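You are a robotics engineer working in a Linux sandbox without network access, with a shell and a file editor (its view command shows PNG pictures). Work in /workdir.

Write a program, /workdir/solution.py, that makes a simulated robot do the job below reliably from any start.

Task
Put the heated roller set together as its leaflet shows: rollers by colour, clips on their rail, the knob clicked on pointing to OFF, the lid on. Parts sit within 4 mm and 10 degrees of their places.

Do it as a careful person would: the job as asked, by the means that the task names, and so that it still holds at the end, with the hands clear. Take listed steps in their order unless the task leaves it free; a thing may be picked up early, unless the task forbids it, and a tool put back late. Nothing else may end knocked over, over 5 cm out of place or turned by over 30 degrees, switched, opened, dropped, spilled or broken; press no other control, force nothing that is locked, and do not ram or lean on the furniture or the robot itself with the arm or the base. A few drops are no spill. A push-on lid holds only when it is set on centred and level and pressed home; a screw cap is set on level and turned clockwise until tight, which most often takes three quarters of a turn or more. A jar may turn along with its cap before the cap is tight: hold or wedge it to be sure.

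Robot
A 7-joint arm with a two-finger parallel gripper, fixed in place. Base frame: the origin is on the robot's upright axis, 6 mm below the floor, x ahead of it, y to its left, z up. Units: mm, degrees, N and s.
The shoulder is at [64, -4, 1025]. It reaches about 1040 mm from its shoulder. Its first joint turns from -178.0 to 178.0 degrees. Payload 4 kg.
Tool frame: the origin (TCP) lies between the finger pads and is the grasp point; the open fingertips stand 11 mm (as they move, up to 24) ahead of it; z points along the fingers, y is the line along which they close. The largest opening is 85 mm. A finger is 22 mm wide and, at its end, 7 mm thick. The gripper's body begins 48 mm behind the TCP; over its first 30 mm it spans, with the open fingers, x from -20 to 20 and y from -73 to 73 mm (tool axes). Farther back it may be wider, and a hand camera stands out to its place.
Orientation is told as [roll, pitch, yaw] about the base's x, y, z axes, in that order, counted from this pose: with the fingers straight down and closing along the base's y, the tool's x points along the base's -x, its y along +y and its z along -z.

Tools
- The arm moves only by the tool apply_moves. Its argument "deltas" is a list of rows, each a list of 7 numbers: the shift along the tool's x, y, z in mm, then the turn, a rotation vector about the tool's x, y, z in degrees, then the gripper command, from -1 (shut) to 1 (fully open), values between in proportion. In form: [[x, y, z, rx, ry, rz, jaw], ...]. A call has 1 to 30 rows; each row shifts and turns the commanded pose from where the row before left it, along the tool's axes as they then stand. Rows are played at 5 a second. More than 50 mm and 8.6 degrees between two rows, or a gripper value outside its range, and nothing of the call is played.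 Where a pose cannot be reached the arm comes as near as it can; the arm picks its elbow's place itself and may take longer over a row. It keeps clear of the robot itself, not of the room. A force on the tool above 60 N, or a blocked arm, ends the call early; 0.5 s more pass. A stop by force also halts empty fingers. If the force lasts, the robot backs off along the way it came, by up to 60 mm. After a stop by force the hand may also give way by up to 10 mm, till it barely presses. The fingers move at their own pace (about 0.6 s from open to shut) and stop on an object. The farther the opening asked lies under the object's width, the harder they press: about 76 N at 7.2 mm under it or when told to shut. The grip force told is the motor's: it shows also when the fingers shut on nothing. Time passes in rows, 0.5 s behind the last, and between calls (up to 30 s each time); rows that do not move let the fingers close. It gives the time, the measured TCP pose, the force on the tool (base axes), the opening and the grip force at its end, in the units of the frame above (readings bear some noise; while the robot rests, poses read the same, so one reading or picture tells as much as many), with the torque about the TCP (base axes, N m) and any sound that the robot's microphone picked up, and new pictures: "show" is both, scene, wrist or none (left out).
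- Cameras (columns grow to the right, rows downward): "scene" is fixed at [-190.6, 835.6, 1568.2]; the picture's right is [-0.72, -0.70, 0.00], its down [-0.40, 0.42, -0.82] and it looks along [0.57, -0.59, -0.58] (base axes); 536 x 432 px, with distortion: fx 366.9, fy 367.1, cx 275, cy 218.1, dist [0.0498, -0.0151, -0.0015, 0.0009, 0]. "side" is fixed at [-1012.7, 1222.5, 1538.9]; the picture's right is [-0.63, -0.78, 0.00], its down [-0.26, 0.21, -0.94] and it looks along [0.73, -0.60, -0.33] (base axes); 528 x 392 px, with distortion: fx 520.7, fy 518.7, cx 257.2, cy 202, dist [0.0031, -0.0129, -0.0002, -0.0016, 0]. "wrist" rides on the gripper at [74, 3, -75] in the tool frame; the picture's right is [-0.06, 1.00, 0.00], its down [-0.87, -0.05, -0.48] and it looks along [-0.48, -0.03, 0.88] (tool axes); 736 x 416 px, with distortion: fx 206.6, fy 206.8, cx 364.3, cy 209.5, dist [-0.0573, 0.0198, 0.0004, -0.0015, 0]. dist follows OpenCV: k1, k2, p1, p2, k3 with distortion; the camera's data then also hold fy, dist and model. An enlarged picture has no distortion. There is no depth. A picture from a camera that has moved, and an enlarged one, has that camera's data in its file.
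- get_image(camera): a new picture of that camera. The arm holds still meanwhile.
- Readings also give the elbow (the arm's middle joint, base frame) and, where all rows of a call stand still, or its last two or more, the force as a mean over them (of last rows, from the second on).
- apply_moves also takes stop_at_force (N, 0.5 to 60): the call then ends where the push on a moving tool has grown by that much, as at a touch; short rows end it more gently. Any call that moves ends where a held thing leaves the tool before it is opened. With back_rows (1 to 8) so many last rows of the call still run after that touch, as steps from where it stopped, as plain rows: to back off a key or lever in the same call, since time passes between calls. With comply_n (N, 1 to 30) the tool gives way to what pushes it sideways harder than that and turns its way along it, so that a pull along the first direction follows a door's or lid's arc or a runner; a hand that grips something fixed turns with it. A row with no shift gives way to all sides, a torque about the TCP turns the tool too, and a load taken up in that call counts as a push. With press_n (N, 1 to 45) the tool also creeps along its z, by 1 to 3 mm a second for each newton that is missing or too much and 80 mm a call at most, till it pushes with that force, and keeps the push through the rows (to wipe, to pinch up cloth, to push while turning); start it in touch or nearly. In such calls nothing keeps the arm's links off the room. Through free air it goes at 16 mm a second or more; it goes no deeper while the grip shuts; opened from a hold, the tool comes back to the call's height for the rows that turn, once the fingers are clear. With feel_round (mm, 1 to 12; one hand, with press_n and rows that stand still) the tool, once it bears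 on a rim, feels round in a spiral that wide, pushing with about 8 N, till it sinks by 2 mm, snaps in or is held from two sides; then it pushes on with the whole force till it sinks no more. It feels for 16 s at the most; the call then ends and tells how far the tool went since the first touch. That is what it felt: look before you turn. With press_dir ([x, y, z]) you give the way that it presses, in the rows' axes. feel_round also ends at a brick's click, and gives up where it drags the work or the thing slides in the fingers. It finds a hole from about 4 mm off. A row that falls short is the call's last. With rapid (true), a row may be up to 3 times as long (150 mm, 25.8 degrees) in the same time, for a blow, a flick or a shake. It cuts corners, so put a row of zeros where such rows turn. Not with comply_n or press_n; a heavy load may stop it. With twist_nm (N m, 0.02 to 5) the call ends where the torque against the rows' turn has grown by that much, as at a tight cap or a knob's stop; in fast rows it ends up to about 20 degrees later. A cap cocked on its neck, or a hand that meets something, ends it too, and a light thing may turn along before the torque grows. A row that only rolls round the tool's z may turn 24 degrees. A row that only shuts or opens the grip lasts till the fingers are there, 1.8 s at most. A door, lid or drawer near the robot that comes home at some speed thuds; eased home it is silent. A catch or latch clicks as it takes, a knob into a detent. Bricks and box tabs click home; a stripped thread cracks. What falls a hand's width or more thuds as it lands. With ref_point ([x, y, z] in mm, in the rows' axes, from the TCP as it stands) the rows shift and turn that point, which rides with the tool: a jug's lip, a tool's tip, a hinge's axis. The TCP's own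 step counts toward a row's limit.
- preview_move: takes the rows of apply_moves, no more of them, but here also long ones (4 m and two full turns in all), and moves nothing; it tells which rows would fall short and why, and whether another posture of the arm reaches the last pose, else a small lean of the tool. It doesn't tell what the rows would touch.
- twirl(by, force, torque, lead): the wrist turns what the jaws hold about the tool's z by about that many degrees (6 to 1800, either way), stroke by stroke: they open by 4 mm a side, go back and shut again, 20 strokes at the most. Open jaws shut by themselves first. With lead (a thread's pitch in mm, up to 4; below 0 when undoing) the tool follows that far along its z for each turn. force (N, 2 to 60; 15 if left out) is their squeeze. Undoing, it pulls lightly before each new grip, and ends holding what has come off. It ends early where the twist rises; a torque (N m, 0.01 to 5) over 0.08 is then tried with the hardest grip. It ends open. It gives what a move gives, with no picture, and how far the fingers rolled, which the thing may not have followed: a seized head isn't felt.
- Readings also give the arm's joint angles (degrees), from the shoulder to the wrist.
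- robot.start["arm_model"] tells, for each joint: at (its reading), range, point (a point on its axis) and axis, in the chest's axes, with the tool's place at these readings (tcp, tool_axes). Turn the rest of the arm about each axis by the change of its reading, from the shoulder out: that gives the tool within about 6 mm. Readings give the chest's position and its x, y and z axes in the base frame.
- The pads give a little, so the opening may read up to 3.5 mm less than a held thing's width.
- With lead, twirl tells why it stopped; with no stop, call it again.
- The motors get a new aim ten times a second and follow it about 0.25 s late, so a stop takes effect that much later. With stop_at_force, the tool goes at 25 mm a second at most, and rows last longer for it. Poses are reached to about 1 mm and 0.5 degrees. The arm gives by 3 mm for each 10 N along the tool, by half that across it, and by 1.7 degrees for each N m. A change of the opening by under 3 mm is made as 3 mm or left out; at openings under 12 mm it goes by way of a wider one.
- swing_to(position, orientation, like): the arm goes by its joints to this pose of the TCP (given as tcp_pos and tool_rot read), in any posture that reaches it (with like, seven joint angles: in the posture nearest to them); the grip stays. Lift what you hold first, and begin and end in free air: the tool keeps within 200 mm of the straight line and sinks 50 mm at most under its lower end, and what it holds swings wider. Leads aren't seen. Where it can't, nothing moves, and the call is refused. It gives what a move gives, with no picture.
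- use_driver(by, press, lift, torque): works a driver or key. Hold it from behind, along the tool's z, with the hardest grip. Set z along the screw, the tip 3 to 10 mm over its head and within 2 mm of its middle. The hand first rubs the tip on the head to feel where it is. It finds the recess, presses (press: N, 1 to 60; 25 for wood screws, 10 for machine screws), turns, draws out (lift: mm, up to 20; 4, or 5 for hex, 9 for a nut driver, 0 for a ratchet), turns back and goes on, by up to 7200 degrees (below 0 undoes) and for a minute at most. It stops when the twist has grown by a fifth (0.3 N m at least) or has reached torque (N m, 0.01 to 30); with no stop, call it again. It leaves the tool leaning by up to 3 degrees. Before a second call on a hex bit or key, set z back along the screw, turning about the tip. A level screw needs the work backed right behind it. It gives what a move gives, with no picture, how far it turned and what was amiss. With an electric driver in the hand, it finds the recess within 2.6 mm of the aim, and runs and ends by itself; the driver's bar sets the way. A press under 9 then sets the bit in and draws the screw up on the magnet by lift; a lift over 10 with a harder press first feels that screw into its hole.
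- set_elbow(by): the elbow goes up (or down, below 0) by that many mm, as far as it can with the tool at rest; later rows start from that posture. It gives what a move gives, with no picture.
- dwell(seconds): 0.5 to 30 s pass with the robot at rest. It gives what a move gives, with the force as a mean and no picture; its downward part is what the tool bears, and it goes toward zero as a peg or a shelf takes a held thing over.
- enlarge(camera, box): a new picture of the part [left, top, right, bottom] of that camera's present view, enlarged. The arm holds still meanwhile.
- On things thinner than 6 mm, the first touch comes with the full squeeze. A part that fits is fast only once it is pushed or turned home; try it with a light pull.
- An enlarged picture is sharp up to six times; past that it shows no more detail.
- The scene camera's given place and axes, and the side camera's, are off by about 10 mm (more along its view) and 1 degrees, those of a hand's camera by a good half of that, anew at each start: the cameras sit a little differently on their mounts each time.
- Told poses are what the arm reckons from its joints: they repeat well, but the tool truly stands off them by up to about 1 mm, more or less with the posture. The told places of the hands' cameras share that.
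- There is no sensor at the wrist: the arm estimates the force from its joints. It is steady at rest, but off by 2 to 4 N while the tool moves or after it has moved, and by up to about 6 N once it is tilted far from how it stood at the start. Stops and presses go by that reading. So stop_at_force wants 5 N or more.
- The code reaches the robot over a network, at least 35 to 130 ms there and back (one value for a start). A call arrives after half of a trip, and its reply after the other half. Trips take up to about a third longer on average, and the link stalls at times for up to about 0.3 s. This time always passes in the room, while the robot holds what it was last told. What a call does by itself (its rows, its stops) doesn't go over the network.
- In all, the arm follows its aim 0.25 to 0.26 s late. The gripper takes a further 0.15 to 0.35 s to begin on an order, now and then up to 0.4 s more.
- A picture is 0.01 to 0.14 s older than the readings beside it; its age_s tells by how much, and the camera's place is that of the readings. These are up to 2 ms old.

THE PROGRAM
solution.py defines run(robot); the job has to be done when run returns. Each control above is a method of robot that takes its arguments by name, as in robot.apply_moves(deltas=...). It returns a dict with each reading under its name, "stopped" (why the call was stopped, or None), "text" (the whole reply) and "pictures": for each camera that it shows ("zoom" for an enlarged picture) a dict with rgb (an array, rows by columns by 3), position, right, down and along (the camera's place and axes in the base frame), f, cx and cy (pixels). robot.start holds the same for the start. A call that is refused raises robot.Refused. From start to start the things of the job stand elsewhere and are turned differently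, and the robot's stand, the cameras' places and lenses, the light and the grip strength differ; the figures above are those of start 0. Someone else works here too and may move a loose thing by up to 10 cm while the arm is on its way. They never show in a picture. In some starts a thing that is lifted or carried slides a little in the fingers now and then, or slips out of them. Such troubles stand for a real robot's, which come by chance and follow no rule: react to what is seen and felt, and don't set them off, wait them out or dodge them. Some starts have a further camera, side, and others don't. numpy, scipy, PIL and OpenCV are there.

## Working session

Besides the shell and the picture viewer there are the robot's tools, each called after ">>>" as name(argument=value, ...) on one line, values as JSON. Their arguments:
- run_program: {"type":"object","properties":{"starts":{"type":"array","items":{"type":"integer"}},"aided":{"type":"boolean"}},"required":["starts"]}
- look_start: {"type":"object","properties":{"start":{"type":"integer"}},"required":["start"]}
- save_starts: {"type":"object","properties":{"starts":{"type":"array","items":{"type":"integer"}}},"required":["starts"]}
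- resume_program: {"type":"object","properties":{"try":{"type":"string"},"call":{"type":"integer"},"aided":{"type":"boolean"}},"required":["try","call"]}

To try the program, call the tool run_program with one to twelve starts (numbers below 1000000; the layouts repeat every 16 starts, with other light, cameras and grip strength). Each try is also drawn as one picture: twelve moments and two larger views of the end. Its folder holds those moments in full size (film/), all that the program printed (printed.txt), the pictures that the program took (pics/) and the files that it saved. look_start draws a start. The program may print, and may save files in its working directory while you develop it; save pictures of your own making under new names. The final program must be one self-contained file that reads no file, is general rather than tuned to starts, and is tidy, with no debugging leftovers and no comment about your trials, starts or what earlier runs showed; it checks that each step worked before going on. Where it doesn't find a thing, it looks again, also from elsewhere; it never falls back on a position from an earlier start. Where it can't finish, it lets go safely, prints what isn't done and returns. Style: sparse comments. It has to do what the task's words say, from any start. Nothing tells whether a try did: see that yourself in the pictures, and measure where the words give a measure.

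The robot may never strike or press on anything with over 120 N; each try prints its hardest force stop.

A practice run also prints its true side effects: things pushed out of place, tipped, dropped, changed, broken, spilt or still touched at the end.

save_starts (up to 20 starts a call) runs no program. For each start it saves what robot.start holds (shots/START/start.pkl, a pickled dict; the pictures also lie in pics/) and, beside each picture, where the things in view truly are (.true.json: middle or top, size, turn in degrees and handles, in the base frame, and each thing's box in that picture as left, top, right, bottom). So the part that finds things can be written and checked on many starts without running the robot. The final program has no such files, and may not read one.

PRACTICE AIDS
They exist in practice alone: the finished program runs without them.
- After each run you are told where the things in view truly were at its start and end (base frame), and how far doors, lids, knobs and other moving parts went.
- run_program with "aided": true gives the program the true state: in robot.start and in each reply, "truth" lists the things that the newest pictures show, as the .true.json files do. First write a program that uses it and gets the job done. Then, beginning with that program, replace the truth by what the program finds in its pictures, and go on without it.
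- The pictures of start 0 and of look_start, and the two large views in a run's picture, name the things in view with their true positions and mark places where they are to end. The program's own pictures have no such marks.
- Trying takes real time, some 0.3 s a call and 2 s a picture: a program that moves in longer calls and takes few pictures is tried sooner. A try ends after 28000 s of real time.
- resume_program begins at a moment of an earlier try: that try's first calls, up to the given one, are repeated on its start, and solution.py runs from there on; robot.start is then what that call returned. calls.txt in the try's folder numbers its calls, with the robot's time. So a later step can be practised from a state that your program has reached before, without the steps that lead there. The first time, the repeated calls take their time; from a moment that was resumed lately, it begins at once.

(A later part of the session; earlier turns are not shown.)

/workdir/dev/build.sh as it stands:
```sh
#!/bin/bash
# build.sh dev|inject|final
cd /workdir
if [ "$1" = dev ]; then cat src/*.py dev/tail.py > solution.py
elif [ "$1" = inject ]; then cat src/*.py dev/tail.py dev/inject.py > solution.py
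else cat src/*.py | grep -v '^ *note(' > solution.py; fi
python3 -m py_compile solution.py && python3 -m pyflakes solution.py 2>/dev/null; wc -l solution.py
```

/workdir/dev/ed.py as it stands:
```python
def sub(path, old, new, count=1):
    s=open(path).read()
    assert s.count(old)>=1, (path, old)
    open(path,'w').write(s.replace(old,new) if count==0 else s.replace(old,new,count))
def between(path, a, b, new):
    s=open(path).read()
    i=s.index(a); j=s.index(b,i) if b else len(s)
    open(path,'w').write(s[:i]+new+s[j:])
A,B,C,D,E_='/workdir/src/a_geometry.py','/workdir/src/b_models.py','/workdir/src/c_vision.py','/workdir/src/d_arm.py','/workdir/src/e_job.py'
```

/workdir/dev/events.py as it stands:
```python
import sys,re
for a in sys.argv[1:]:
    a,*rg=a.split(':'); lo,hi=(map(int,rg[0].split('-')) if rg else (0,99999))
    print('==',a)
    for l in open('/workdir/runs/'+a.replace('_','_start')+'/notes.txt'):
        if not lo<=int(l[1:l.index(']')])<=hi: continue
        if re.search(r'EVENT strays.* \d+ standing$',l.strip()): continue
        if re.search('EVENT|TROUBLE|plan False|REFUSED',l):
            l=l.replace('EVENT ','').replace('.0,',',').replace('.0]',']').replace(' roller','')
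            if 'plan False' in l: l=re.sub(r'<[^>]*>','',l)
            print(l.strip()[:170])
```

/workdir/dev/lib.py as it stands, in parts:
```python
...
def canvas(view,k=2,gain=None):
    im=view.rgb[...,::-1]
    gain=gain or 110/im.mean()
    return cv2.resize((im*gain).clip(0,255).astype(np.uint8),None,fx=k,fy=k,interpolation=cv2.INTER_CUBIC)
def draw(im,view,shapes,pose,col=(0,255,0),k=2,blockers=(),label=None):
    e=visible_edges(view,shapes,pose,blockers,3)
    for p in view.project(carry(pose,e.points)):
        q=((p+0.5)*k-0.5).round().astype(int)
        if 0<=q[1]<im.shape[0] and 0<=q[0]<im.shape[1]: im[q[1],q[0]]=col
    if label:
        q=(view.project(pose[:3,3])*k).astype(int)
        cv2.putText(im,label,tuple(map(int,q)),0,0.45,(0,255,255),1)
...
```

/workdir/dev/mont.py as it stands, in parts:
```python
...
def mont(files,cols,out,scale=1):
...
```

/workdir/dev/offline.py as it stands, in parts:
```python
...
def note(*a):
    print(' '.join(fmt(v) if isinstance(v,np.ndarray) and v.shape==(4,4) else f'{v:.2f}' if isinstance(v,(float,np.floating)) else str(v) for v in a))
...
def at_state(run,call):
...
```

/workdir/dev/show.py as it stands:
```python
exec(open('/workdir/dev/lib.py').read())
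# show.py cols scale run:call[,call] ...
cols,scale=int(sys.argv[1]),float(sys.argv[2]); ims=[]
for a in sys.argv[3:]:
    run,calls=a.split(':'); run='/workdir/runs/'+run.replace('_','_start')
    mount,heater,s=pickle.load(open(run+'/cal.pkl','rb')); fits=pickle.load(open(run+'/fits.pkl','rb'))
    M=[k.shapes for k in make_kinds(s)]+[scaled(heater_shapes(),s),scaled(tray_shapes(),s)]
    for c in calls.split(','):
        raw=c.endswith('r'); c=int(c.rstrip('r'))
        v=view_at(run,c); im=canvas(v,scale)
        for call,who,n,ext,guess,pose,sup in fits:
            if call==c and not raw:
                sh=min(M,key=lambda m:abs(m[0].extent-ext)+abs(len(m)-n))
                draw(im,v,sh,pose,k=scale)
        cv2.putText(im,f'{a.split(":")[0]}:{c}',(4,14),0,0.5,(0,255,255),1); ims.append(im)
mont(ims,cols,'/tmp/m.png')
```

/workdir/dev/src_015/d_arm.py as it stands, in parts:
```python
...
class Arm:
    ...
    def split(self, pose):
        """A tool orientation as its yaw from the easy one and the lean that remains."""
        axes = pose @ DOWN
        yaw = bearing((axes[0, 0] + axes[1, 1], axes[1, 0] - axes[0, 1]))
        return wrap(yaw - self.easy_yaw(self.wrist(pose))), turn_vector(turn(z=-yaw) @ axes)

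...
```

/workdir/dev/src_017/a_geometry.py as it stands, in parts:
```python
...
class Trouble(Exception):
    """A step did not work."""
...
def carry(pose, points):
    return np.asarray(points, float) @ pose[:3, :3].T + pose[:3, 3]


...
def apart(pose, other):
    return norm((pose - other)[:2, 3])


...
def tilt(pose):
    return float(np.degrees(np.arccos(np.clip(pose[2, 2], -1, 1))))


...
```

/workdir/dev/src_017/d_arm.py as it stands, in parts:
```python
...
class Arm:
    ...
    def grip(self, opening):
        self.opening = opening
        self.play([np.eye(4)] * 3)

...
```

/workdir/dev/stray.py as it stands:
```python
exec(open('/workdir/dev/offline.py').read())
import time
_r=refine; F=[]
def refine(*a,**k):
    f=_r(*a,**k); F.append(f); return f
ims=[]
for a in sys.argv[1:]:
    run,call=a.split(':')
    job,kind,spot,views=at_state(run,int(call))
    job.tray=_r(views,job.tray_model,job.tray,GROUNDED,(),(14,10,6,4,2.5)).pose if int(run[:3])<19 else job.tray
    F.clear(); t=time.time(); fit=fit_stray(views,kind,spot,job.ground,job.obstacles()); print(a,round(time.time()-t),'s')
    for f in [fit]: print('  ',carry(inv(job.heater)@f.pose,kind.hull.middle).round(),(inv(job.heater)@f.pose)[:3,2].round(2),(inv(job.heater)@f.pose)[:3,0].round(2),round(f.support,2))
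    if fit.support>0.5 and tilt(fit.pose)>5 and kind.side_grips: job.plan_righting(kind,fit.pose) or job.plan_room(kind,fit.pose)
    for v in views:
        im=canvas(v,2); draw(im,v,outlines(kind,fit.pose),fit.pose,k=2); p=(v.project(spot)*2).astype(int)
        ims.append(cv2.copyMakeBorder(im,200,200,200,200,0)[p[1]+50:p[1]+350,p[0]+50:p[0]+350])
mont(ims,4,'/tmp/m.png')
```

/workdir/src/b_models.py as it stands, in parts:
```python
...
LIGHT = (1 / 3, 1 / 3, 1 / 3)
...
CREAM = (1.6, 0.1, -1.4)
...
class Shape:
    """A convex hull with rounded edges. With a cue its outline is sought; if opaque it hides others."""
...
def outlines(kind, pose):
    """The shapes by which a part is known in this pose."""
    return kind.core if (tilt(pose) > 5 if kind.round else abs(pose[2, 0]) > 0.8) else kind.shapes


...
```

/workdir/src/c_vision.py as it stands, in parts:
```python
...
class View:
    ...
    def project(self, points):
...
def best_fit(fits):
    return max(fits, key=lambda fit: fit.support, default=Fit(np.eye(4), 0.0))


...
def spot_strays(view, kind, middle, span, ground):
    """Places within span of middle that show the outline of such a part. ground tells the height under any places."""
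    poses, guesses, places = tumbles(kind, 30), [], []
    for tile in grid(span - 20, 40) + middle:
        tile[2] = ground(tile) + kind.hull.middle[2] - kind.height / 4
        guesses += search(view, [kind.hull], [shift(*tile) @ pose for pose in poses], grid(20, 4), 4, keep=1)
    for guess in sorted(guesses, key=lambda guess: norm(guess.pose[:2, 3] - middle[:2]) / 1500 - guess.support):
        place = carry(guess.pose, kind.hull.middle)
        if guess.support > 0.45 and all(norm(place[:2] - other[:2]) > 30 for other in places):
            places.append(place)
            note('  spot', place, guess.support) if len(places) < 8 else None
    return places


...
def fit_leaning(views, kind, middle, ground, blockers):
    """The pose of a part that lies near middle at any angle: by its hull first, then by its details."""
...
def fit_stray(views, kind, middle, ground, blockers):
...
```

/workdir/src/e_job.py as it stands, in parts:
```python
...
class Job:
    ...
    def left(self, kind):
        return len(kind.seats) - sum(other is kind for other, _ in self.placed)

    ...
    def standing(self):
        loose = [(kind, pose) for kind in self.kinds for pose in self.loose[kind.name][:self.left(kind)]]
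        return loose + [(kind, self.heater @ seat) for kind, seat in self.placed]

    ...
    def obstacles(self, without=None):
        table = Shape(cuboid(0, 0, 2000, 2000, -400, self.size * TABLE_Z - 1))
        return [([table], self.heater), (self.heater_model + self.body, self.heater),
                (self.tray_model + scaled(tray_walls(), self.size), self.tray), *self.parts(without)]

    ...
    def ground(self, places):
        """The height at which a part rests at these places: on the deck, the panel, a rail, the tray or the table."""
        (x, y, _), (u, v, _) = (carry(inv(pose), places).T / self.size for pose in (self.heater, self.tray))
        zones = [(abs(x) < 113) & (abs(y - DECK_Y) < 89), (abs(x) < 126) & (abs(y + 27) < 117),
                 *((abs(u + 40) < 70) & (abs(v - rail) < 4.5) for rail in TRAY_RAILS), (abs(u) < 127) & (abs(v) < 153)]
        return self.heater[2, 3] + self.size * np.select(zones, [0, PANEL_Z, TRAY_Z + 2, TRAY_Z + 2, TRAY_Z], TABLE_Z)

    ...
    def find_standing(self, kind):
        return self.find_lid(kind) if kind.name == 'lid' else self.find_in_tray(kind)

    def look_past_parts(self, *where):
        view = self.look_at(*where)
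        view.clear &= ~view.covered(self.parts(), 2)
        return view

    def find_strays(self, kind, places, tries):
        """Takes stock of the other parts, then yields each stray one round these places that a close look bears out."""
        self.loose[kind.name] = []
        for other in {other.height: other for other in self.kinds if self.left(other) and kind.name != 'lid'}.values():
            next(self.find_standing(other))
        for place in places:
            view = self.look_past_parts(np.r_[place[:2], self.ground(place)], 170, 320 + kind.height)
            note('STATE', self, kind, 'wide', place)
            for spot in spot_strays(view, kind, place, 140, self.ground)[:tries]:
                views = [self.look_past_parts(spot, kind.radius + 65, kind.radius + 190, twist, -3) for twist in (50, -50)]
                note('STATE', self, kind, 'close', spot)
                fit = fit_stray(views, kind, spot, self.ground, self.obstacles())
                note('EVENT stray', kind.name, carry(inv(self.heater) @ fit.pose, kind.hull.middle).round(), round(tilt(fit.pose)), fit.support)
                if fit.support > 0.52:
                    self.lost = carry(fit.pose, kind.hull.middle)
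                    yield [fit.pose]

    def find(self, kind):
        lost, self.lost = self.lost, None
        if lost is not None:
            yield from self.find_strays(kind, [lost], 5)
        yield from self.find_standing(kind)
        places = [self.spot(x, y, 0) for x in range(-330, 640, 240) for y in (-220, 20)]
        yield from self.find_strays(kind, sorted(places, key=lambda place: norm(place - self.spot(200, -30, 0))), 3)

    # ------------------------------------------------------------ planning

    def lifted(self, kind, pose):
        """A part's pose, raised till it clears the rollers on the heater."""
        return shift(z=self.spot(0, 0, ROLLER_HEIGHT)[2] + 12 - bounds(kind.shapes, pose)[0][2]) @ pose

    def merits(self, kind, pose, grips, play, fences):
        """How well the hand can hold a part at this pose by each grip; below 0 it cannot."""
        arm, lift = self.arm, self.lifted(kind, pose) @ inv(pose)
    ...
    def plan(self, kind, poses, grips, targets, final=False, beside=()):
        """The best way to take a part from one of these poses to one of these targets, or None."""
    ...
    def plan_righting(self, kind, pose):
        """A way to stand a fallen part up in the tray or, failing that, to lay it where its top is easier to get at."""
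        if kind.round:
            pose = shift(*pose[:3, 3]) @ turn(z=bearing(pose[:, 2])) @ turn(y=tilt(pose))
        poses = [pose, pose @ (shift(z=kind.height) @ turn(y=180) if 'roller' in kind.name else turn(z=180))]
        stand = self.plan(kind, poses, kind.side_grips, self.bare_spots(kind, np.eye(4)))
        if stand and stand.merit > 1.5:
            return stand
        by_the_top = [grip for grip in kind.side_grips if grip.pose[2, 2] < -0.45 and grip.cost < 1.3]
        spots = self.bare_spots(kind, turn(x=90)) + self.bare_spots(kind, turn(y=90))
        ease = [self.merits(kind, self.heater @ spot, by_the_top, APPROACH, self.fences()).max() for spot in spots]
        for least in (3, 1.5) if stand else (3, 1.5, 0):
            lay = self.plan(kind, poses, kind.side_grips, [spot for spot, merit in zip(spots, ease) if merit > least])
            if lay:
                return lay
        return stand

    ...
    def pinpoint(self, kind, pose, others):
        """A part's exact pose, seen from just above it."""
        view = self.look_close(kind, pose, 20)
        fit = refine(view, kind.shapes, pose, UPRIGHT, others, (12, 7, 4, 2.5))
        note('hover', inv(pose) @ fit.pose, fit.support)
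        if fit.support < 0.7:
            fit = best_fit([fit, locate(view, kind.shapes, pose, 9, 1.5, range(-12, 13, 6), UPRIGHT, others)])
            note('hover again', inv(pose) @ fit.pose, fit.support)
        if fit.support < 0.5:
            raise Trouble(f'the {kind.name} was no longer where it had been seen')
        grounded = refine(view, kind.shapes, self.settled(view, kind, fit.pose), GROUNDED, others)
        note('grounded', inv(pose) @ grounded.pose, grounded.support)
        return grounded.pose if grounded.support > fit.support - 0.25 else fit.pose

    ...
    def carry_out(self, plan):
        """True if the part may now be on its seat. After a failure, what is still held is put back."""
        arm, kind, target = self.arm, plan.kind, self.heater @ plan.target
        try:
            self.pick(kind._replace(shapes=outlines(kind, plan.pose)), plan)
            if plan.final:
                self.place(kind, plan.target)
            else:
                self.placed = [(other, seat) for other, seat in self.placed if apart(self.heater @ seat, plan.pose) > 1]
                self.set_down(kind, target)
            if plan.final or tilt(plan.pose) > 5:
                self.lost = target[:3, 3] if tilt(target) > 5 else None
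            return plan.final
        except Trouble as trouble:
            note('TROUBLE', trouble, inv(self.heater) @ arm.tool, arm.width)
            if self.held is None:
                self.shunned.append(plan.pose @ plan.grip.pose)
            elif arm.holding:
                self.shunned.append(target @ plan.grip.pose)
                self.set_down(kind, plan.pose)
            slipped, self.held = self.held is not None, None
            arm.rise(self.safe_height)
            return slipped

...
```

View /tmp/m.png

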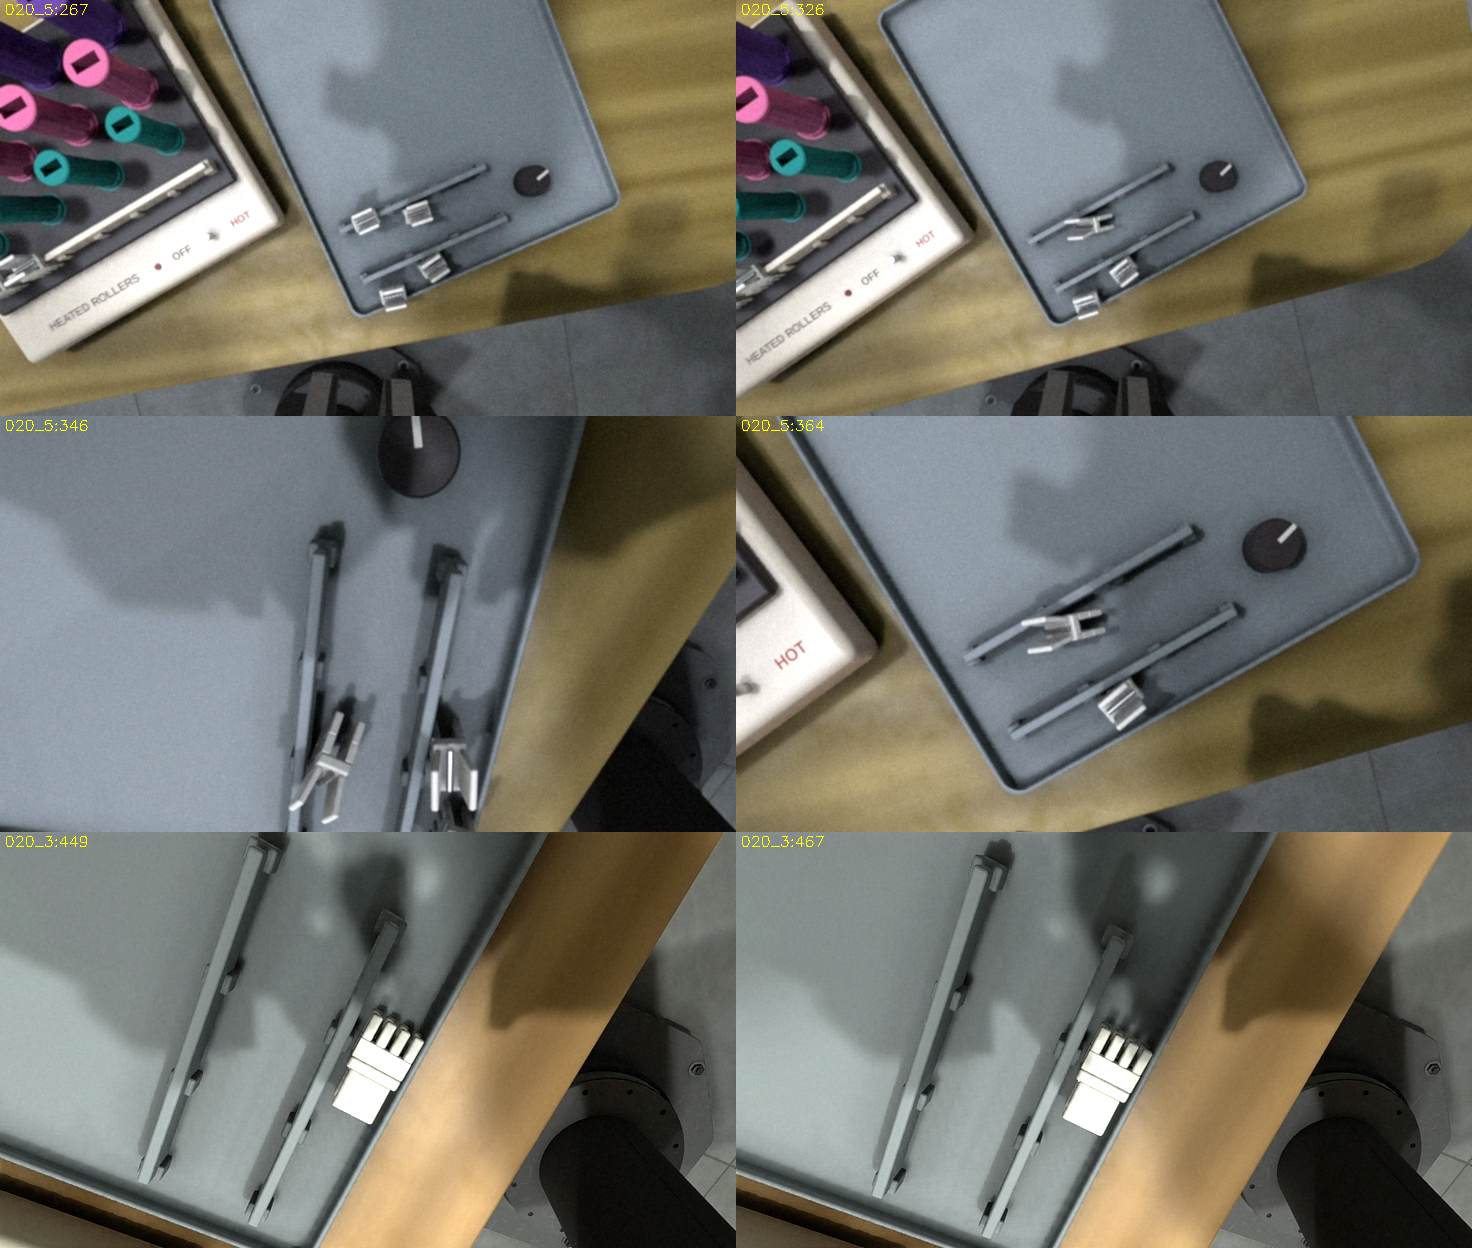

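```bash
cd /workdir && awk -F'[][]' '$2>=320 && $2<=346' runs/020_start5/notes.txt | grep -E 'spot|stray|found' | cut -c1-120|head -16; grep 'EVENT stray' runs/020_start5/notes.txt | awk -F'[][,]' '$2>380 && $4>150 && $4<280 && $5<-90 && $5>-170'; cat > /tmp/k.py <<'E'
exec(open('/workdir/dev/offline.py').read())
for run,wide in (('020_5',326),('020_3',342),('019_3',280),('018_3',285)):
  job,kind,place,views=at_state(run,wide)
  print(run,carry(inv(job.heater),place).round())
  for cue in (LIGHT,CREAM):
    k=kind._replace(hull=Shape(kind.hull.points,cue))
    _n=note; note=lambda *a: L.append((carry(inv(job.heater),a[1])[:2].round().tolist(),round(a[2],2))); L=[]
    spot_strays(views[-1],k,place,140,job.ground); print('  ',L); note=_n
E
python3 /tmp/k.py | cut -c1-250
```

```text
[320] found clip 0.74 0.68
[322] found knob 0.79
[326]   spot [357.6, 143.0, 697.92] 0.79
[326]   spot [469.6, 351.0, 697.92] 0.68
[326]   spot [477.6, 227.0, 702.06] 0.59
[326]   spot [449.6, 311.0, 702.06] 0.62
[326]   spot [513.6, 195.0, 702.06] 0.53
[326]   spot [433.6, 235.0, 702.06] 0.54
[326]   spot [401.6, 163.0, 697.92] 0.57
[330] EVENT stray clip [120.0, -309.0, -25.0] 0 0.25
[334] EVENT stray clip [137.0, -44.0, -33.0] 90 0.26
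[338] EVENT stray clip [191.0, -174.0, -20.0] 0 0.39
[342] EVENT stray clip [140.0, -122.0, -35.0] 90 0.22
[346] EVENT stray clip [212.0, -182.0, -12.0] 28 0.46
020_5 [ 211. -179.  100.]
   [([116.0, -300.0], 0.79), ([133.0, -65.0], 0.68), ([191.0, -175.0], 0.59), ([131.0, -109.0], 0.62), ([237.0, -189.0], 0.53), ([148.0, -185.0], 0.54), ([148.0, -264.0], 0.57)]
   [([191.0, -175.0], 0.59), ([129.0, -66.0], 0.63), ([123.0, -139.0], 0.53), ([134.0, -253.0], 0.53), ([250.0, -297.0], 0.5), ([309.0, -262.0], 0.47), ([119.0, -308.0], 0.47)]
020_3 [ 276. -139.  100.]
   [([230.0, -142.0], 0.72), ([213.0, -266.0], 0.69), ([267.0, -135.0], 0.59), ([128.0, -83.0], 0.67), ([191.0, -140.0], 0.56), ([107.0, -113.0], 0.62), ([224.0, -207.0], 0.55)]
   [([236.0, -142.0], 0.64), ([128.0, -83.0], 0.64), ([215.0, -209.0], 0.48), ([417.0, -194.0], 0.45)]
019_3 [ 227. -137.  101.]
   [([181.0, -265.0], 0.75), ([103.0, -60.0], 0.71), ([244.0, -137.0], 0.58), ([107.0, -111.0], 0.63), ([228.0, -239.0], 0.6), ([130.0, -35.0], 0.61), ([162.0, -136.0], 0.54)]
   [([127.0, -92.0], 0.6), ([127.0, -38.0], 0.63), ([253.0, -135.0], 0.55), ([181.0, -211.0], 0.49), ([215.0, -207.0], 0.48), ([134.0, -129.0], 0.47), ([124.0, -208.0], 0.47)]
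018_3 [ 227. -138.  100.]
   [([204.0, -142.0], 0.7), ([189.0, -269.0], 0.78), ([129.0, -101.0], 0.67), ([103.0, -61.0], 0.71), ([130.0, -36.0], 0.67), ([222.0, -239.0], 0.61), ([181.0, -206.0], 0.55)]
   [([204.0, -142.0], 0.65), ([127.0, -93.0], 0.63), ([127.0, -39.0], 0.62), ([215.0, -208.0], 0.48), ([175.0, -211.0], 0.46), ([124.0, -209.0], 0.48)]
```

```bash
cd /workdir && cat > dev/lean.py <<'E'
exec(open('/workdir/dev/offline.py').read())
ims=[]
_s=search
def P(f): print('  ',carry(inv(job.heater)@f.pose,kind.hull.middle).round(),f.pose[:3,2].round(2),f.pose[:3,0].round(2),round(f.support,2))
def search(*a,**k):
    r=_s(*a,**k)
    if len(a[2])>1: P(r[0])
    else: G.append(r[0])
    return r
_f=fit_jointly
def fit_jointly(*a,**k):
    f=_f(*a,**k); F.append(f); return f
for a in sys.argv[1:]:
  run,call=a.split(':'); G=[];F=[]
  job,kind,spot,views=at_state(run,int(call))
  fit=fit_leaning(views,kind,spot,job.ground,job.obstacles())
  G.sort(key=lambda f:-f.support); F.sort(key=lambda f:-f.support)
  print('details'); [P(f) for f in G[:3]]; print('fits'); [P(f) for f in F[:3]]; print('final'); P(fit)
  for fit in (G[0],F[0]):
    for v in views:
      im=canvas(v,2); draw(im,v,outlines(kind,fit.pose),fit.pose,k=2,col=(0,0,255)); p=(v.project(spot)*2).astype(int)
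      ims.append(cv2.copyMakeBorder(im,300,300,300,300,0)[p[1]+130:p[1]+470,p[0]+130:p[0]+470])
mont(ims,4,'/tmp/m.png')
E
python3 dev/lean.py 020_5:338
```

```text
   [ 198. -180.  -22.] [-0.25  0.43  0.87] [-0.81  0.4  -0.43] 0.45
   [ 197. -177.  -16.] [-0.25  0.43  0.87] [-0.64  0.6  -0.48] 0.49
details
   [ 198. -178.  -18.] [-0.5   0.5   0.71] [-0.5   0.5  -0.71] 0.5
   [ 194. -177.  -17.] [-0.25  0.43  0.87] [-0.64  0.6  -0.48] 0.46
   [ 195. -177.  -12.] [-0.07  0.25  0.97] [-0.7   0.68 -0.22] 0.46
fits
   [ 198. -177.  -18.] [-0.43  0.48  0.77] [-0.49  0.59 -0.64] 0.43
   [ 197. -180.  -19.] [-0.53  0.56  0.63] [-0.61  0.26 -0.75] 0.42
   [ 199. -180.  -22.] [-0.16  0.24  0.96] [-0.7   0.66 -0.28] 0.42
final
   [ 198. -177.  -18.] [-0.43  0.48  0.77] [-0.49  0.59 -0.64] 0.43
```

View /tmp/m.png

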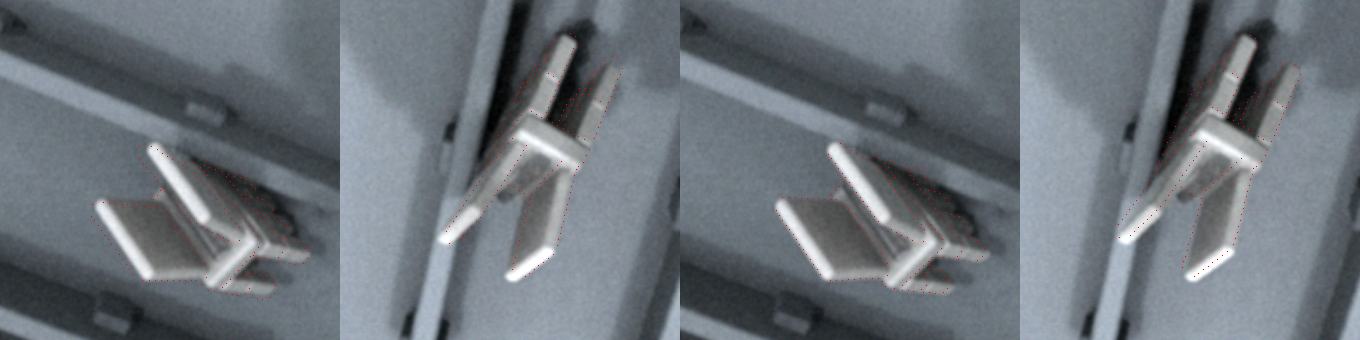

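```bash
cd /workdir && cat > /tmp/e.py <<'E'
exec(open('/workdir/dev/ed.py').read())
between(E_,"    def find_strays(","    def find(self",'''    def find_strays(self, kind, places, tries):
        """Takes stock of the standing parts, then yields each stray one round these places that a close look bears out."""
        self.loose[kind.name] = []
        for other in {other.height: other for other in self.kinds if self.left(other) and kind.name != 'lid'}.values():
            next(self.find_standing(other))
        for place in places if len(self.loose[kind.name]) < self.left(kind) else ():
            view, doubtful = self.look_past_parts(np.r_[place[:2], self.ground(place)], 170, 320 + kind.height), []
            note('STATE', self, kind, 'wide', place)
            for spot in spot_strays(view, kind, place, 140, self.ground)[:tries]:
                views = [self.look_past_parts(spot, kind.radius + 65, kind.radius + 190, twist, -3) for twist in (50, -50)]
                note('STATE', self, kind, 'close', spot)
                fit = fit_stray(views, kind, spot, self.ground, self.obstacles())
                note('EVENT stray', kind.name, carry(inv(self.heater) @ fit.pose, kind.hull.middle).round(), round(tilt(fit.pose)), fit.support)
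                if fit.support > 0.52:
                    yield fit.pose
                else:
                    doubtful.append(fit)
            if best_fit(doubtful).support > 0.41:
                yield best_fit(doubtful).pose

''')
between(E_,"    def find(self","    # ------------------------------------------------------------ planning",'''    def find(self, kind):
        """Yields lists of poses: from where a part went missing, from where such parts belong, then from all round."""
        def strays(places, tries):
            for pose in self.find_strays(kind, places, tries):
                self.lost = carry(pose, kind.hull.middle)
                yield [pose]

        lost, self.lost = self.lost, None
        if lost is not None:
            yield from strays([lost], 5)
        yield from self.find_standing(kind)
        places = [self.spot(x, y, 0) for x in range(-330, 640, 240) for y in (-220, 20)]
        yield from strays(sorted(places, key=lambda place: norm(place - self.spot(200, -30, 0))), 3)

''')
sub(C,"/ 1500 - guess.support","/ 600 - guess.support")
sub(E_,"grip.pose[2, 2] < -0.45 and grip.cost < 1.3]","-0.9 < grip.pose[2, 2] < -0.45 and grip.cost < 2.4]")
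E
python3 /tmp/e.py; time python3 dev/stray.py 020_3:467 020_3:449 015_18:65| cut -c1-200
```

```text
020_3:467 33 s
   [ 232. -141.  -32.] [-1.    0.05 -0.  ] [-0.05 -1.    0.  ] 0.68
plan False <6.9 19.0 18.0 | -20.5 -116.4 116.4> 4.85 -0.13 -99.00 -inf <284.4 97.1 -38.6 | -0.0 -0.0 -167.9>
plan False <6.9 19.0 18.0 | -20.5 -116.4 116.4> 4.85 -0.13 -99.00 -inf <342.1 8.9 -28.5 | -117.6 18.5 117.6>
plan False <10.4 20.5 18.0 | -29.6 -110.4 110.4> 5.25 0.61 4.82 -3.55 <301.0 -30.5 -30.9 | 12.8 -120.9 -120.9>
020_3:449 33 s
   [ 232. -141.  -31.] [-1.    0.05 -0.  ] [-0.05 -1.   -0.  ] 0.6
plan False <3.2 18.0 18.0 | -10.7 -122.0 122.0> 4.45 -0.45 -99.00 -inf <284.4 97.1 -38.6 | -0.0 -0.0 -167.9>
plan False <3.2 18.0 18.0 | -10.7 -122.0 122.0> 4.45 -0.45 -99.00 -inf <342.1 8.9 -28.5 | -117.6 18.5 117.6>
plan False <6.1 19.2 18.0 | -20.5 -116.4 116.4> 4.85 0.77 3.62 -3.20 <305.3 -43.8 -30.9 | 18.5 117.6 117.6>
015_18:65 4 s
   [195.  -3. -23.] [-0.98 -0.18 -0.  ] [ 0.18 -0.98 -0.  ] 0.84
plan False <-13.1 0.0 36.5 | 0.0 70.0 0.0> 3.10 -0.25 -99.00 -inf <177.7 75.9 -37.3 | -0.0 -0.0 -124.1>
plan False <-16.2 0.0 29.2 | 127.3 -0.0 127.3> 1.50 5.00 5.00 5.50 <217.5 34.4 -21.5 | -125.2 4.5 125.2>
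real	1m59.114s
user	2m18.904s
sys	0m0.710s
```

```bash
cd /workdir && cat > /tmp/e.py <<'E'
exec(open('/workdir/dev/ed.py').read())
sub(E_,"""        for place in places if len(self.loose[kind.name]) < self.left(kind) else ():
""","""        standing = self.loose[kind.name]
        if len(standing) == self.left(kind):
            standing[:] = [pose for pose in standing if all(apart(pose, failed) > 25 for failed in self.shunned)]
        for place in places if len(standing) < self.left(kind) else ():
""")
sub(E_,"""                self.shunned.append(plan.pose @ plan.grip.pose)
""","""                self.lost = plan.pose[:3, 3] if self.shunned and self.lost is None else self.lost
                self.shunned.append(plan.pose @ plan.grip.pose)
""")
sub(E_,"        if fit.support < 0.5:\n            raise Trouble(f'the {kind.name} was no","        if fit.support < (0.38 if tilt(pose) > 5 else 0.5):\n            raise Trouble(f'the {kind.name} was no")
E
python3 /tmp/e.py; dev/build.sh inject
```

```text
1606 solution.py
```

>>> run_program(starts=[3,5,7,8], aided=true)

```text
start 3: the program ran to its end; ended at 813 s after 418 calls; force stops 0; side effects: none; picture: runs/021_start3/film.png
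truly, at the start (base frame, mm): roller heater middle [323.0, 463.0, 723.0], turned -42.0 degrees; large hair roller middle [579.0, 401.0, 712.0], turned -116.0 degrees; large hair roller middle [584.0, 241.0, 712.0], turned -137.0 degrees; large hair roller middle [576.0, 326.0, 712.0], turned 36.0 degrees; large hair roller middle [522.0, 425.0, 712.0], turned 80.0 degrees; medium hair roller middle [443.0, 360.0, 712.0], turned 173.0 degrees; medium hair roller middle [647.0, 293.0, 712.0], turned 160.0 degrees; medium hair roller middle [532.0, 335.0, 712.0], turned -40.0 degrees; medium hair roller middle [543.0, 278.0, 712.0], turned -125.0 degrees; small hair roller middle [621.0, 363.0, 712.0], turned 116.0 degrees; small hair roller middle [470.0, 309.0, 712.0], turned -8.0 degrees; small hair roller middle [508.0, 371.0, 712.0], turned 130.0 degrees; small hair roller middle [623.0, 263.0, 712.0], turned 137.0 degrees; roller clip middle [367.0, 273.0, 703.0], turned 150.0 degrees; roller clip middle [416.0, 228.0, 703.0], turned 125.0 degrees; roller clip middle [452.0, 194.0, 703.0], turned 134.0 degrees
truly, at the end (base frame, mm): roller heater middle [323.0, 463.0, 723.0], turned -42.0 degrees; large hair roller middle [429.0, 465.0, 750.0], turned 138.0 degrees; large hair roller middle [354.0, 534.0, 750.0], turned 138.0 degrees; large hair roller middle [315.0, 568.0, 750.0], turned -43.0 degrees; large hair roller middle [392.0, 499.0, 750.0], turned -42.0 degrees; medium hair roller middle [284.0, 533.0, 750.0], turned 137.0 degrees; medium hair roller middle [398.0, 430.0, 750.0], turned 137.0 degrees; medium hair roller middle [321.0, 499.0, 750.0], turned -43.0 degrees; medium hair roller middle [360.0, 464.0, 750.0], turned 137.0 degrees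; small hair roller middle [370.0, 400.0, 750.0], turned 137.0 degrees; small hair roller middle [332.0, 434.0, 750.0], turned 137.0 degrees; small hair roller middle [256.0, 503.0, 750.0], turned 137.0 degrees; small hair roller middle [295.0, 469.0, 750.0], turned 137.0 degrees; roller clip middle [302.0, 417.0, 743.0], turned 137.0 degrees; roller clip middle [349.0, 374.0, 743.0], turned -42.0 degrees; roller clip middle [325.0, 395.0, 743.0], turned 138.0 degrees
The set is put together.

start 5: the program ran to its end; ended at 1436 s after 598 calls; force stops 0; side effects: none; picture: runs/021_start5/film.png
truly, at the start (base frame, mm): roller heater middle [364.0, 442.0, 733.0], turned -24.0 degrees; large hair roller middle [582.0, 379.0, 721.0], turned 85.0 degrees; large hair roller middle [627.0, 227.0, 721.0], turned -24.0 degrees; large hair roller middle [616.0, 282.0, 721.0], turned 20.0 degrees; large hair roller middle [536.0, 402.0, 721.0], turned 26.0 degrees; medium hair roller middle [469.0, 283.0, 721.0], turned 110.0 degrees; medium hair roller middle [666.0, 318.0, 721.0], turned 46.0 degrees; medium hair roller middle [573.0, 329.0, 721.0], turned -138.0 degrees; medium hair roller middle [576.0, 255.0, 721.0], turned -72.0 degrees; small hair roller middle [640.0, 368.0, 721.0], turned 108.0 degrees; small hair roller middle [527.0, 278.0, 721.0], turned 135.0 degrees; small hair roller middle [500.0, 334.0, 721.0], turned 38.0 degrees; small hair roller middle [673.0, 267.0, 721.0], turned -16.0 degrees; roller clip middle [430.0, 192.0, 712.0], turned 139.0 degrees; roller clip middle [467.0, 181.0, 712.0], turned 161.0 degrees; roller clip middle [503.0, 154.0, 712.0], turned 153.0 degrees
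truly, at the end (base frame, mm): roller heater middle [364.0, 442.0, 733.0], turned -24.0 degrees; large hair roller middle [464.0, 477.0, 760.0], turned -26.0 degrees; large hair roller middle [322.0, 539.0, 760.0], turned 156.0 degrees; large hair roller middle [370.0, 518.0, 760.0], turned -24.0 degrees; large hair roller middle [417.0, 497.0, 760.0], turned -24.0 degrees; medium hair roller middle [444.0, 433.0, 760.0], turned 155.0 degrees; medium hair roller middle [397.0, 454.0, 760.0], turned 156.0 degrees; medium hair roller middle [303.0, 496.0, 760.0], turned 155.0 degrees; medium hair roller middle [350.0, 475.0, 760.0], turned -24.0 degrees; small hair roller middle [381.0, 417.0, 760.0], turned 155.0 degrees; small hair roller middle [334.0, 438.0, 760.0], turned 156.0 degrees; small hair roller middle [287.0, 459.0, 760.0], turned -24.0 degrees; small hair roller middle [428.0, 396.0, 760.0], turned -24.0 degrees; roller clip middle [357.0, 392.0, 752.0], turned 156.0 degrees; roller clip middle [388.0, 377.0, 752.0], turned 156.0 degrees; roller clip middle [272.0, 429.0, 752.0], turned 156.0 degrees
Stopped: no lid was found that could be gripped.
Not done: 1 x lid.

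start 7: the program ran to its end; ended at 1013 s after 384 calls; force stops 0; side effects: hr clip0 was dropped, not set down; picture: runs/021_start7/film.png
truly, at the start (base frame, mm): roller heater middle [285.0, 492.0, 719.0], turned -50.0 degrees; large hair roller middle [508.0, 384.0, 707.0], turned 61.0 degrees; large hair roller middle [497.0, 212.0, 707.0], turned -180.0 degrees; large hair roller middle [510.0, 302.0, 707.0], turned 62.0 degrees; large hair roller middle [457.0, 429.0, 707.0], turned -34.0 degrees; medium hair roller middle [396.0, 322.0, 707.0], turned -141.0 degrees; medium hair roller middle [573.0, 303.0, 707.0], turned 12.0 degrees; medium hair roller middle [474.0, 335.0, 707.0], turned -83.0 degrees; medium hair roller middle [468.0, 267.0, 707.0], turned -115.0 degrees; small hair roller middle [528.0, 338.0, 707.0], turned -87.0 degrees; small hair roller middle [423.0, 266.0, 707.0], turned 153.0 degrees; small hair roller middle [429.0, 368.0, 707.0], turned 58.0 degrees; small hair roller middle [558.0, 236.0, 707.0], turned -71.0 degrees; roller clip middle [314.0, 227.0, 698.0], turned 143.0 degrees; roller clip middle [352.0, 216.0, 700.0], turned 138.0 degrees; roller clip middle [382.0, 189.0, 700.0], turned 138.0 degrees
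truly, at the end (base frame, mm): roller heater middle [285.0, 492.0, 719.0], turned -50.0 degrees; large hair roller middle [325.0, 558.0, 746.0], turned -51.0 degrees; large hair roller middle [358.0, 518.0, 746.0], turned 129.0 degrees; large hair roller middle [292.0, 598.0, 746.0], turned 129.0 degrees; large hair roller middle [391.0, 479.0, 746.0], turned 130.0 degrees; medium hair roller middle [353.0, 448.0, 746.0], turned 129.0 degrees; medium hair roller middle [255.0, 568.0, 746.0], turned -51.0 degrees; medium hair roller middle [288.0, 528.0, 746.0], turned -51.0 degrees; medium hair roller middle [320.0, 488.0, 746.0], turned -52.0 degrees; small hair roller middle [289.0, 462.0, 746.0], turned -51.0 degrees; small hair roller middle [322.0, 423.0, 746.0], turned 129.0 degrees; small hair roller middle [256.0, 502.0, 746.0], turned -51.0 degrees; small hair roller middle [224.0, 543.0, 746.0], turned -51.0 degrees; roller clip middle [305.0, 328.0, 683.0], turned 176.0 degrees; roller clip middle [257.0, 449.0, 738.0], turned 129.0 degrees; roller clip middle [238.0, 474.0, 738.0], turned 129.0 degrees
Stopped: the arm could not take up its working posture.
Not done: 2 x clip, 1 x knob, 1 x lid.

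start 8: the program ran to its end; ended at 1086 s after 491 calls; force stops 0; side effects: hr knob was dropped, not set down; picture: runs/021_start8/film.png
truly, at the start (base frame, mm): roller heater middle [144.0, 606.0, 759.0], turned -42.0 degrees; large hair roller middle [383.0, 495.0, 747.0], turned 138.0 degrees; large hair roller middle [391.0, 329.0, 747.0], turned -135.0 degrees; large hair roller middle [382.0, 396.0, 747.0], turned 162.0 degrees; large hair roller middle [320.0, 539.0, 747.0], turned 31.0 degrees; medium hair roller middle [246.0, 462.0, 747.0], turned 93.0 degrees; medium hair roller middle [479.0, 433.0, 747.0], turned -136.0 degrees; medium hair roller middle [353.0, 463.0, 747.0], turned -69.0 degrees; medium hair roller middle [326.0, 357.0, 747.0], turned 173.0 degrees; small hair roller middle [440.0, 450.0, 747.0], turned -8.0 degrees; small hair roller middle [314.0, 407.0, 747.0], turned 53.0 degrees; small hair roller middle [295.0, 498.0, 747.0], turned 136.0 degrees; small hair roller middle [437.0, 372.0, 747.0], turned -117.0 degrees; roller clip middle [203.0, 369.0, 737.0], turned 148.0 degrees; roller clip middle [208.0, 329.0, 737.0], turned 134.0 degrees; roller clip middle [248.0, 301.0, 737.0], turned 151.0 degrees
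truly, at the end (base frame, mm): roller heater middle [144.0, 606.0, 759.0], turned -42.0 degrees; large hair roller middle [135.0, 719.0, 788.0], turned 138.0 degrees; large hair roller middle [256.0, 609.0, 788.0], turned -42.0 degrees; large hair roller middle [175.0, 682.0, 788.0], turned 138.0 degrees; large hair roller middle [216.0, 646.0, 788.0], turned 138.0 degrees; medium hair roller middle [182.0, 608.0, 788.0], turned -43.0 degrees; medium hair roller middle [223.0, 571.0, 788.0], turned -41.0 degrees; medium hair roller middle [101.0, 680.0, 788.0], turned -41.0 degrees; medium hair roller middle [142.0, 644.0, 788.0], turned 137.0 degrees; small hair roller middle [153.0, 576.0, 788.0], turned -42.0 degrees; small hair roller middle [73.0, 649.0, 788.0], turned -42.0 degrees; small hair roller middle [113.0, 612.0, 788.0], turned -42.0 degrees; small hair roller middle [194.0, 539.0, 788.0], turned 138.0 degrees; roller clip middle [96.0, 580.0, 780.0], turned 137.0 degrees; roller clip middle [171.0, 514.0, 780.0], turned -42.0 degrees; roller clip middle [145.0, 536.0, 780.0], turned 138.0 degrees
Stopped: row 13 steps farther than a row can; nothing moved.
Not done: 1 x knob, 1 x lid.
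```

```bash
cd /workdir && for s in 5 7 8; do python3 dev/events.py 021_$s | awk '!(/stray/ && $NF<0.4)' | grep -v 'TROUBLE injected' | cut -c1-130; done; tail -n 8 runs/021_start7/notes.txt | cut -c1-250; tail -n 5 runs/021_start8/notes.txt | cut -c1-200
```

```text
== 021_5
[253] INJECTED drop clip 3 13
[270] stray clip [168, -71, -30] 90 0.69
[270] plan False  3.05 0.55 5.00 -1.39
[270] plan False  2.65 2.45 5.00 1.29
[279] set down <-2.4 -0.0 -0.5 | -0.1 0.2 0.1> [-2.3, 1.4, 0.9] [88.2, 102.9, 68, 103.4, -8.6, -19.6, -93.3]
[293] stray clip [337, -30, -26] 90 0.67
[293] plan False  1.10 3.81 5.00 4.47
[304] set down <-0.6 -0.4 2.0 | 0.0 0.2 -0.2> [-2.3, 1.1, 2.4] [35.3, 74.7, -11.1, 95.3, 137.1, 69.3, -164.3]
[306] unfold False [34.5, 68.6, -12.3, 98.6, 135.4, 67.5, -161.6]
[324] RECOVERED
[419] INJECTED drop lid 27 30
[598] GAVE UP no lid was found that could be gripped
== 021_7
[251] INJECTED drop clip 1 15
[277] stray clip [248, -119, -27] 82 0.52
[277] plan False  2.90 -99.00 -99.00 -inf
[277] plan False  3.25 5.00 4.74 3.44
[279] TROUBLE the clip was no longer where it had been seen <240.6 -125.3 25.1 | 111.3 131.4 7.0> 44.80
[324] RECOVERED
[350] INJECTED drop clip 10 13
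[367] stray clip [108, -111, -0] 90 0.64
[367] plan False  2.90 -99.00 -99.00 -inf
[367] plan False  3.05 1.50 3.91 -0.47
[373] unfold False [17.4, 69.7, 3, 101.9, 115.5, -76, -6.8]
[374] REFUSED swing_to it found no way there; nothing moved
[374] REFUSED swing_to it found no way there; nothing moved
[374] REFUSED swing_to it found no way there; nothing moved
[374] REFUSED swing_to it found no way there; nothing moved
[374] TROUBLE the arm could not take up its working posture <125.7 -111.4 276.4 | 0.5 -110.1 0.4> 36.30
[374] unfold False [17.9, 37.7, 3.8, 106.7, 120.2, -88.9, -31]
[374] REFUSED swing_to it found no way there; nothing moved
[374] REFUSED swing_to it found no way there; nothing moved
[374] REFUSED swing_to it found no way there; nothing moved
[374] REFUSED swing_to it found no way there; nothing moved
[374] GAVE UP the arm could not take up its working posture
== 021_8
[251] INJECTED drop clip 1 14
[279] RECOVERED
[305] INJECTED drop clip 1 14
[333] RECOVERED
[343] INJECTED drop clip 1 13
[359] TROUBLE the clip was no longer where it had been seen <244.2 -192.6 33.7 | 117.9 135.9 0.1> 25.50
[364] TROUBLE the clip was no longer where it had been seen <244.0 -192.1 34.5 | 120.1 133.7 0.2> 25.50
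[377] stray clip [252, -192, -31] 90 0.89
[377] plan False  3.10 -0.26 -99.00 -inf
[377] plan False  4.45 1.00 5.00 -2.25
[386] set down <0.1 0.2 -0.1 | 0.3 -0.1 -0.1> [-0.6, -2.1, 4.9] [52.6, 48, -14.6, 103.4, 49.6, 42.3, 45.9]
[400] stray clip [333, -64, -30] 90 0.84
[400] plan False  1.85 3.87 4.51 3.69
[409] set down <-1.1 -0.0 0.5 | -0.1 0.2 -0.0> [0, -3.1, 8] [4.7, 88.4, -50.1, 114.9, 36.7, -34.7, 53.9]
[429] RECOVERED
[443] INJECTED drop knob 9 21
[459] stray knob [286, -145, -32] 180 0.65
[459] plan False  4.50 2.08 -99.00 -inf
[459] plan False  3.65 0.82 2.44 -2.18
[462] TROUBLE the fingers met something beside the knob <286.0 -138.2 -14.0 | 114.0 118.4 -19.8> 33.90
[473] stray knob [286, -145, -32] 180 0.63
[473] plan False  4.50 -99.00 -99.00 -inf
[473] plan False  4.50 -99.00 -99.00 -inf
[473] plan False  4.50 -99.00 -99.00 -inf
[473] plan False  4.50 -99.00 -99.00 -inf
[477] stray knob [338, -284, -31] 75 0.49
[485] stray knob [357, -247, -3] 44 0.42
[489] plan False  0.90 2.84 4.37 3.39
[489] REFUSED apply_moves row 13 steps farther than a row can; nothing moved
[374] REFUSED swing_to it found no way there; nothing moved
[374] REFUSED swing_to it found no way there; nothing moved
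[374] REFUSED swing_to it found no way there; nothing moved
[374] REFUSED swing_to it found no way there; nothing moved
[374] EVENT GAVE UP the arm could not take up its working posture
[375]   ! apply_moves [297.7, 339.9, 985.1] [-1.8, 1.3, -0.6] 36.30 ["stopped in row 4: the force on the tool changed by as much as was asked; the commanded pose now lies on the row's line, as far along as the tool got"]
[376]   ! apply_moves [297.7, 339.9, 985.1] [-1.9, 1.2, -0.5] 44.40 ['heard: thud']
[376] real 1394 cpu 521
[485] EVENT stray knob [357.0, -247.0, -3.0] 44 0.42
[489] EVENT stray knob [182.0, -139.0, -28.0] 90 0.27
[489] plan False <-6.0 0.0 26.3 | 0.0 180.0 0.0> 0.90 2.84 4.37 3.39 <203.5 -87.6 -41.1 | 0.0 0.0 -18.2>
[489] REFUSED apply_moves row 13 steps farther than a row can; nothing moved
[490] real 1262 cpu 289
```

```bash
cd /workdir && awk -F'[][]' '$2>=419 && $2<=460' runs/021_start5/notes.txt | cut -c1-120|head -34;  python3 dev/show.py 2 0.8 021_5:426r,432r,436r,440r
```

```text
[419] EVENT INJECTED drop lid 27 30
[419] TROUBLE injected drop <-16.4 -5.6 168.4 | -179.2 -16.0 0.0> 8.00
[420] CHECK lid <4.9 -0.4 0.0 | 0.1 0.1 -2.1> 0.16
[422] heater <-1.7 -1.1 0.0 | 0.0 -0.0 0.3> 0.78
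[422] CHECK lid <-1.1 0.0 -0.0 | 0.0 0.1 -1.7> 0.20
[424] heater <0.4 0.5 0.0 | -0.0 -0.0 0.0> 0.73
[424] CHECK lid <1.4 -2.6 -0.0 | -0.0 -0.0 0.5> 0.18
[426]   spot [338.5, 377.8, 780.91] 0.69
[426]   spot [278.5, 405.8, 780.91] 0.64
[426]   spot [406.5, 545.8, 745.77] 0.59
[426]   spot [442.5, 373.8, 788.73] 0.64
[426]   spot [354.5, 565.8, 745.77] 0.58
[426]   spot [462.5, 405.8, 780.91] 0.62
[426]   spot [438.5, 533.8, 745.77] 0.54
[430] EVENT stray lid [6.0, -113.0, 71.0] 0 0.16
[434] EVENT stray lid [-46.0, -91.0, 71.0] 0 0.19
[438] EVENT stray lid [6.0, 99.0, 36.0] 0 0.23
[442] EVENT stray lid [94.0, -43.0, 78.0] 0 0.22
[446] EVENT stray lid [-54.0, 95.0, 36.0] 0 0.17
[448] lid <-320.1 5.7 -43.0 | -0.0 0.0 158.9> 0.26
[450] lid <-331.5 9.9 -43.0 | -0.0 0.0 159.4> 0.27
[452] lid <-387.4 41.0 -43.0 | 0.0 0.0 159.3> 0.26
[454] lid <-236.8 67.9 -42.9 | 0.0 0.0 158.5> 0.27
[456] lid <76.4 -162.2 -43.0 | 0.0 0.0 161.0> 0.38
[458] lid <271.6 -49.3 -43.0 | 0.0 -0.0 174.3> 0.38
[460]   spot [499.87, 456.68, 745.77] 0.72
[460]   spot [491.87, 388.68, 749.91] 0.73
[460]   spot [503.87, 416.68, 745.77] 0.69
[460]   spot [471.87, 352.68, 745.77] 0.75
[460]   spot [455.87, 324.68, 749.91] 0.69
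[460]   spot [611.87, 504.68, 745.77] 0.71
[460]   spot [423.87, 540.68, 745.77] 0.61
```

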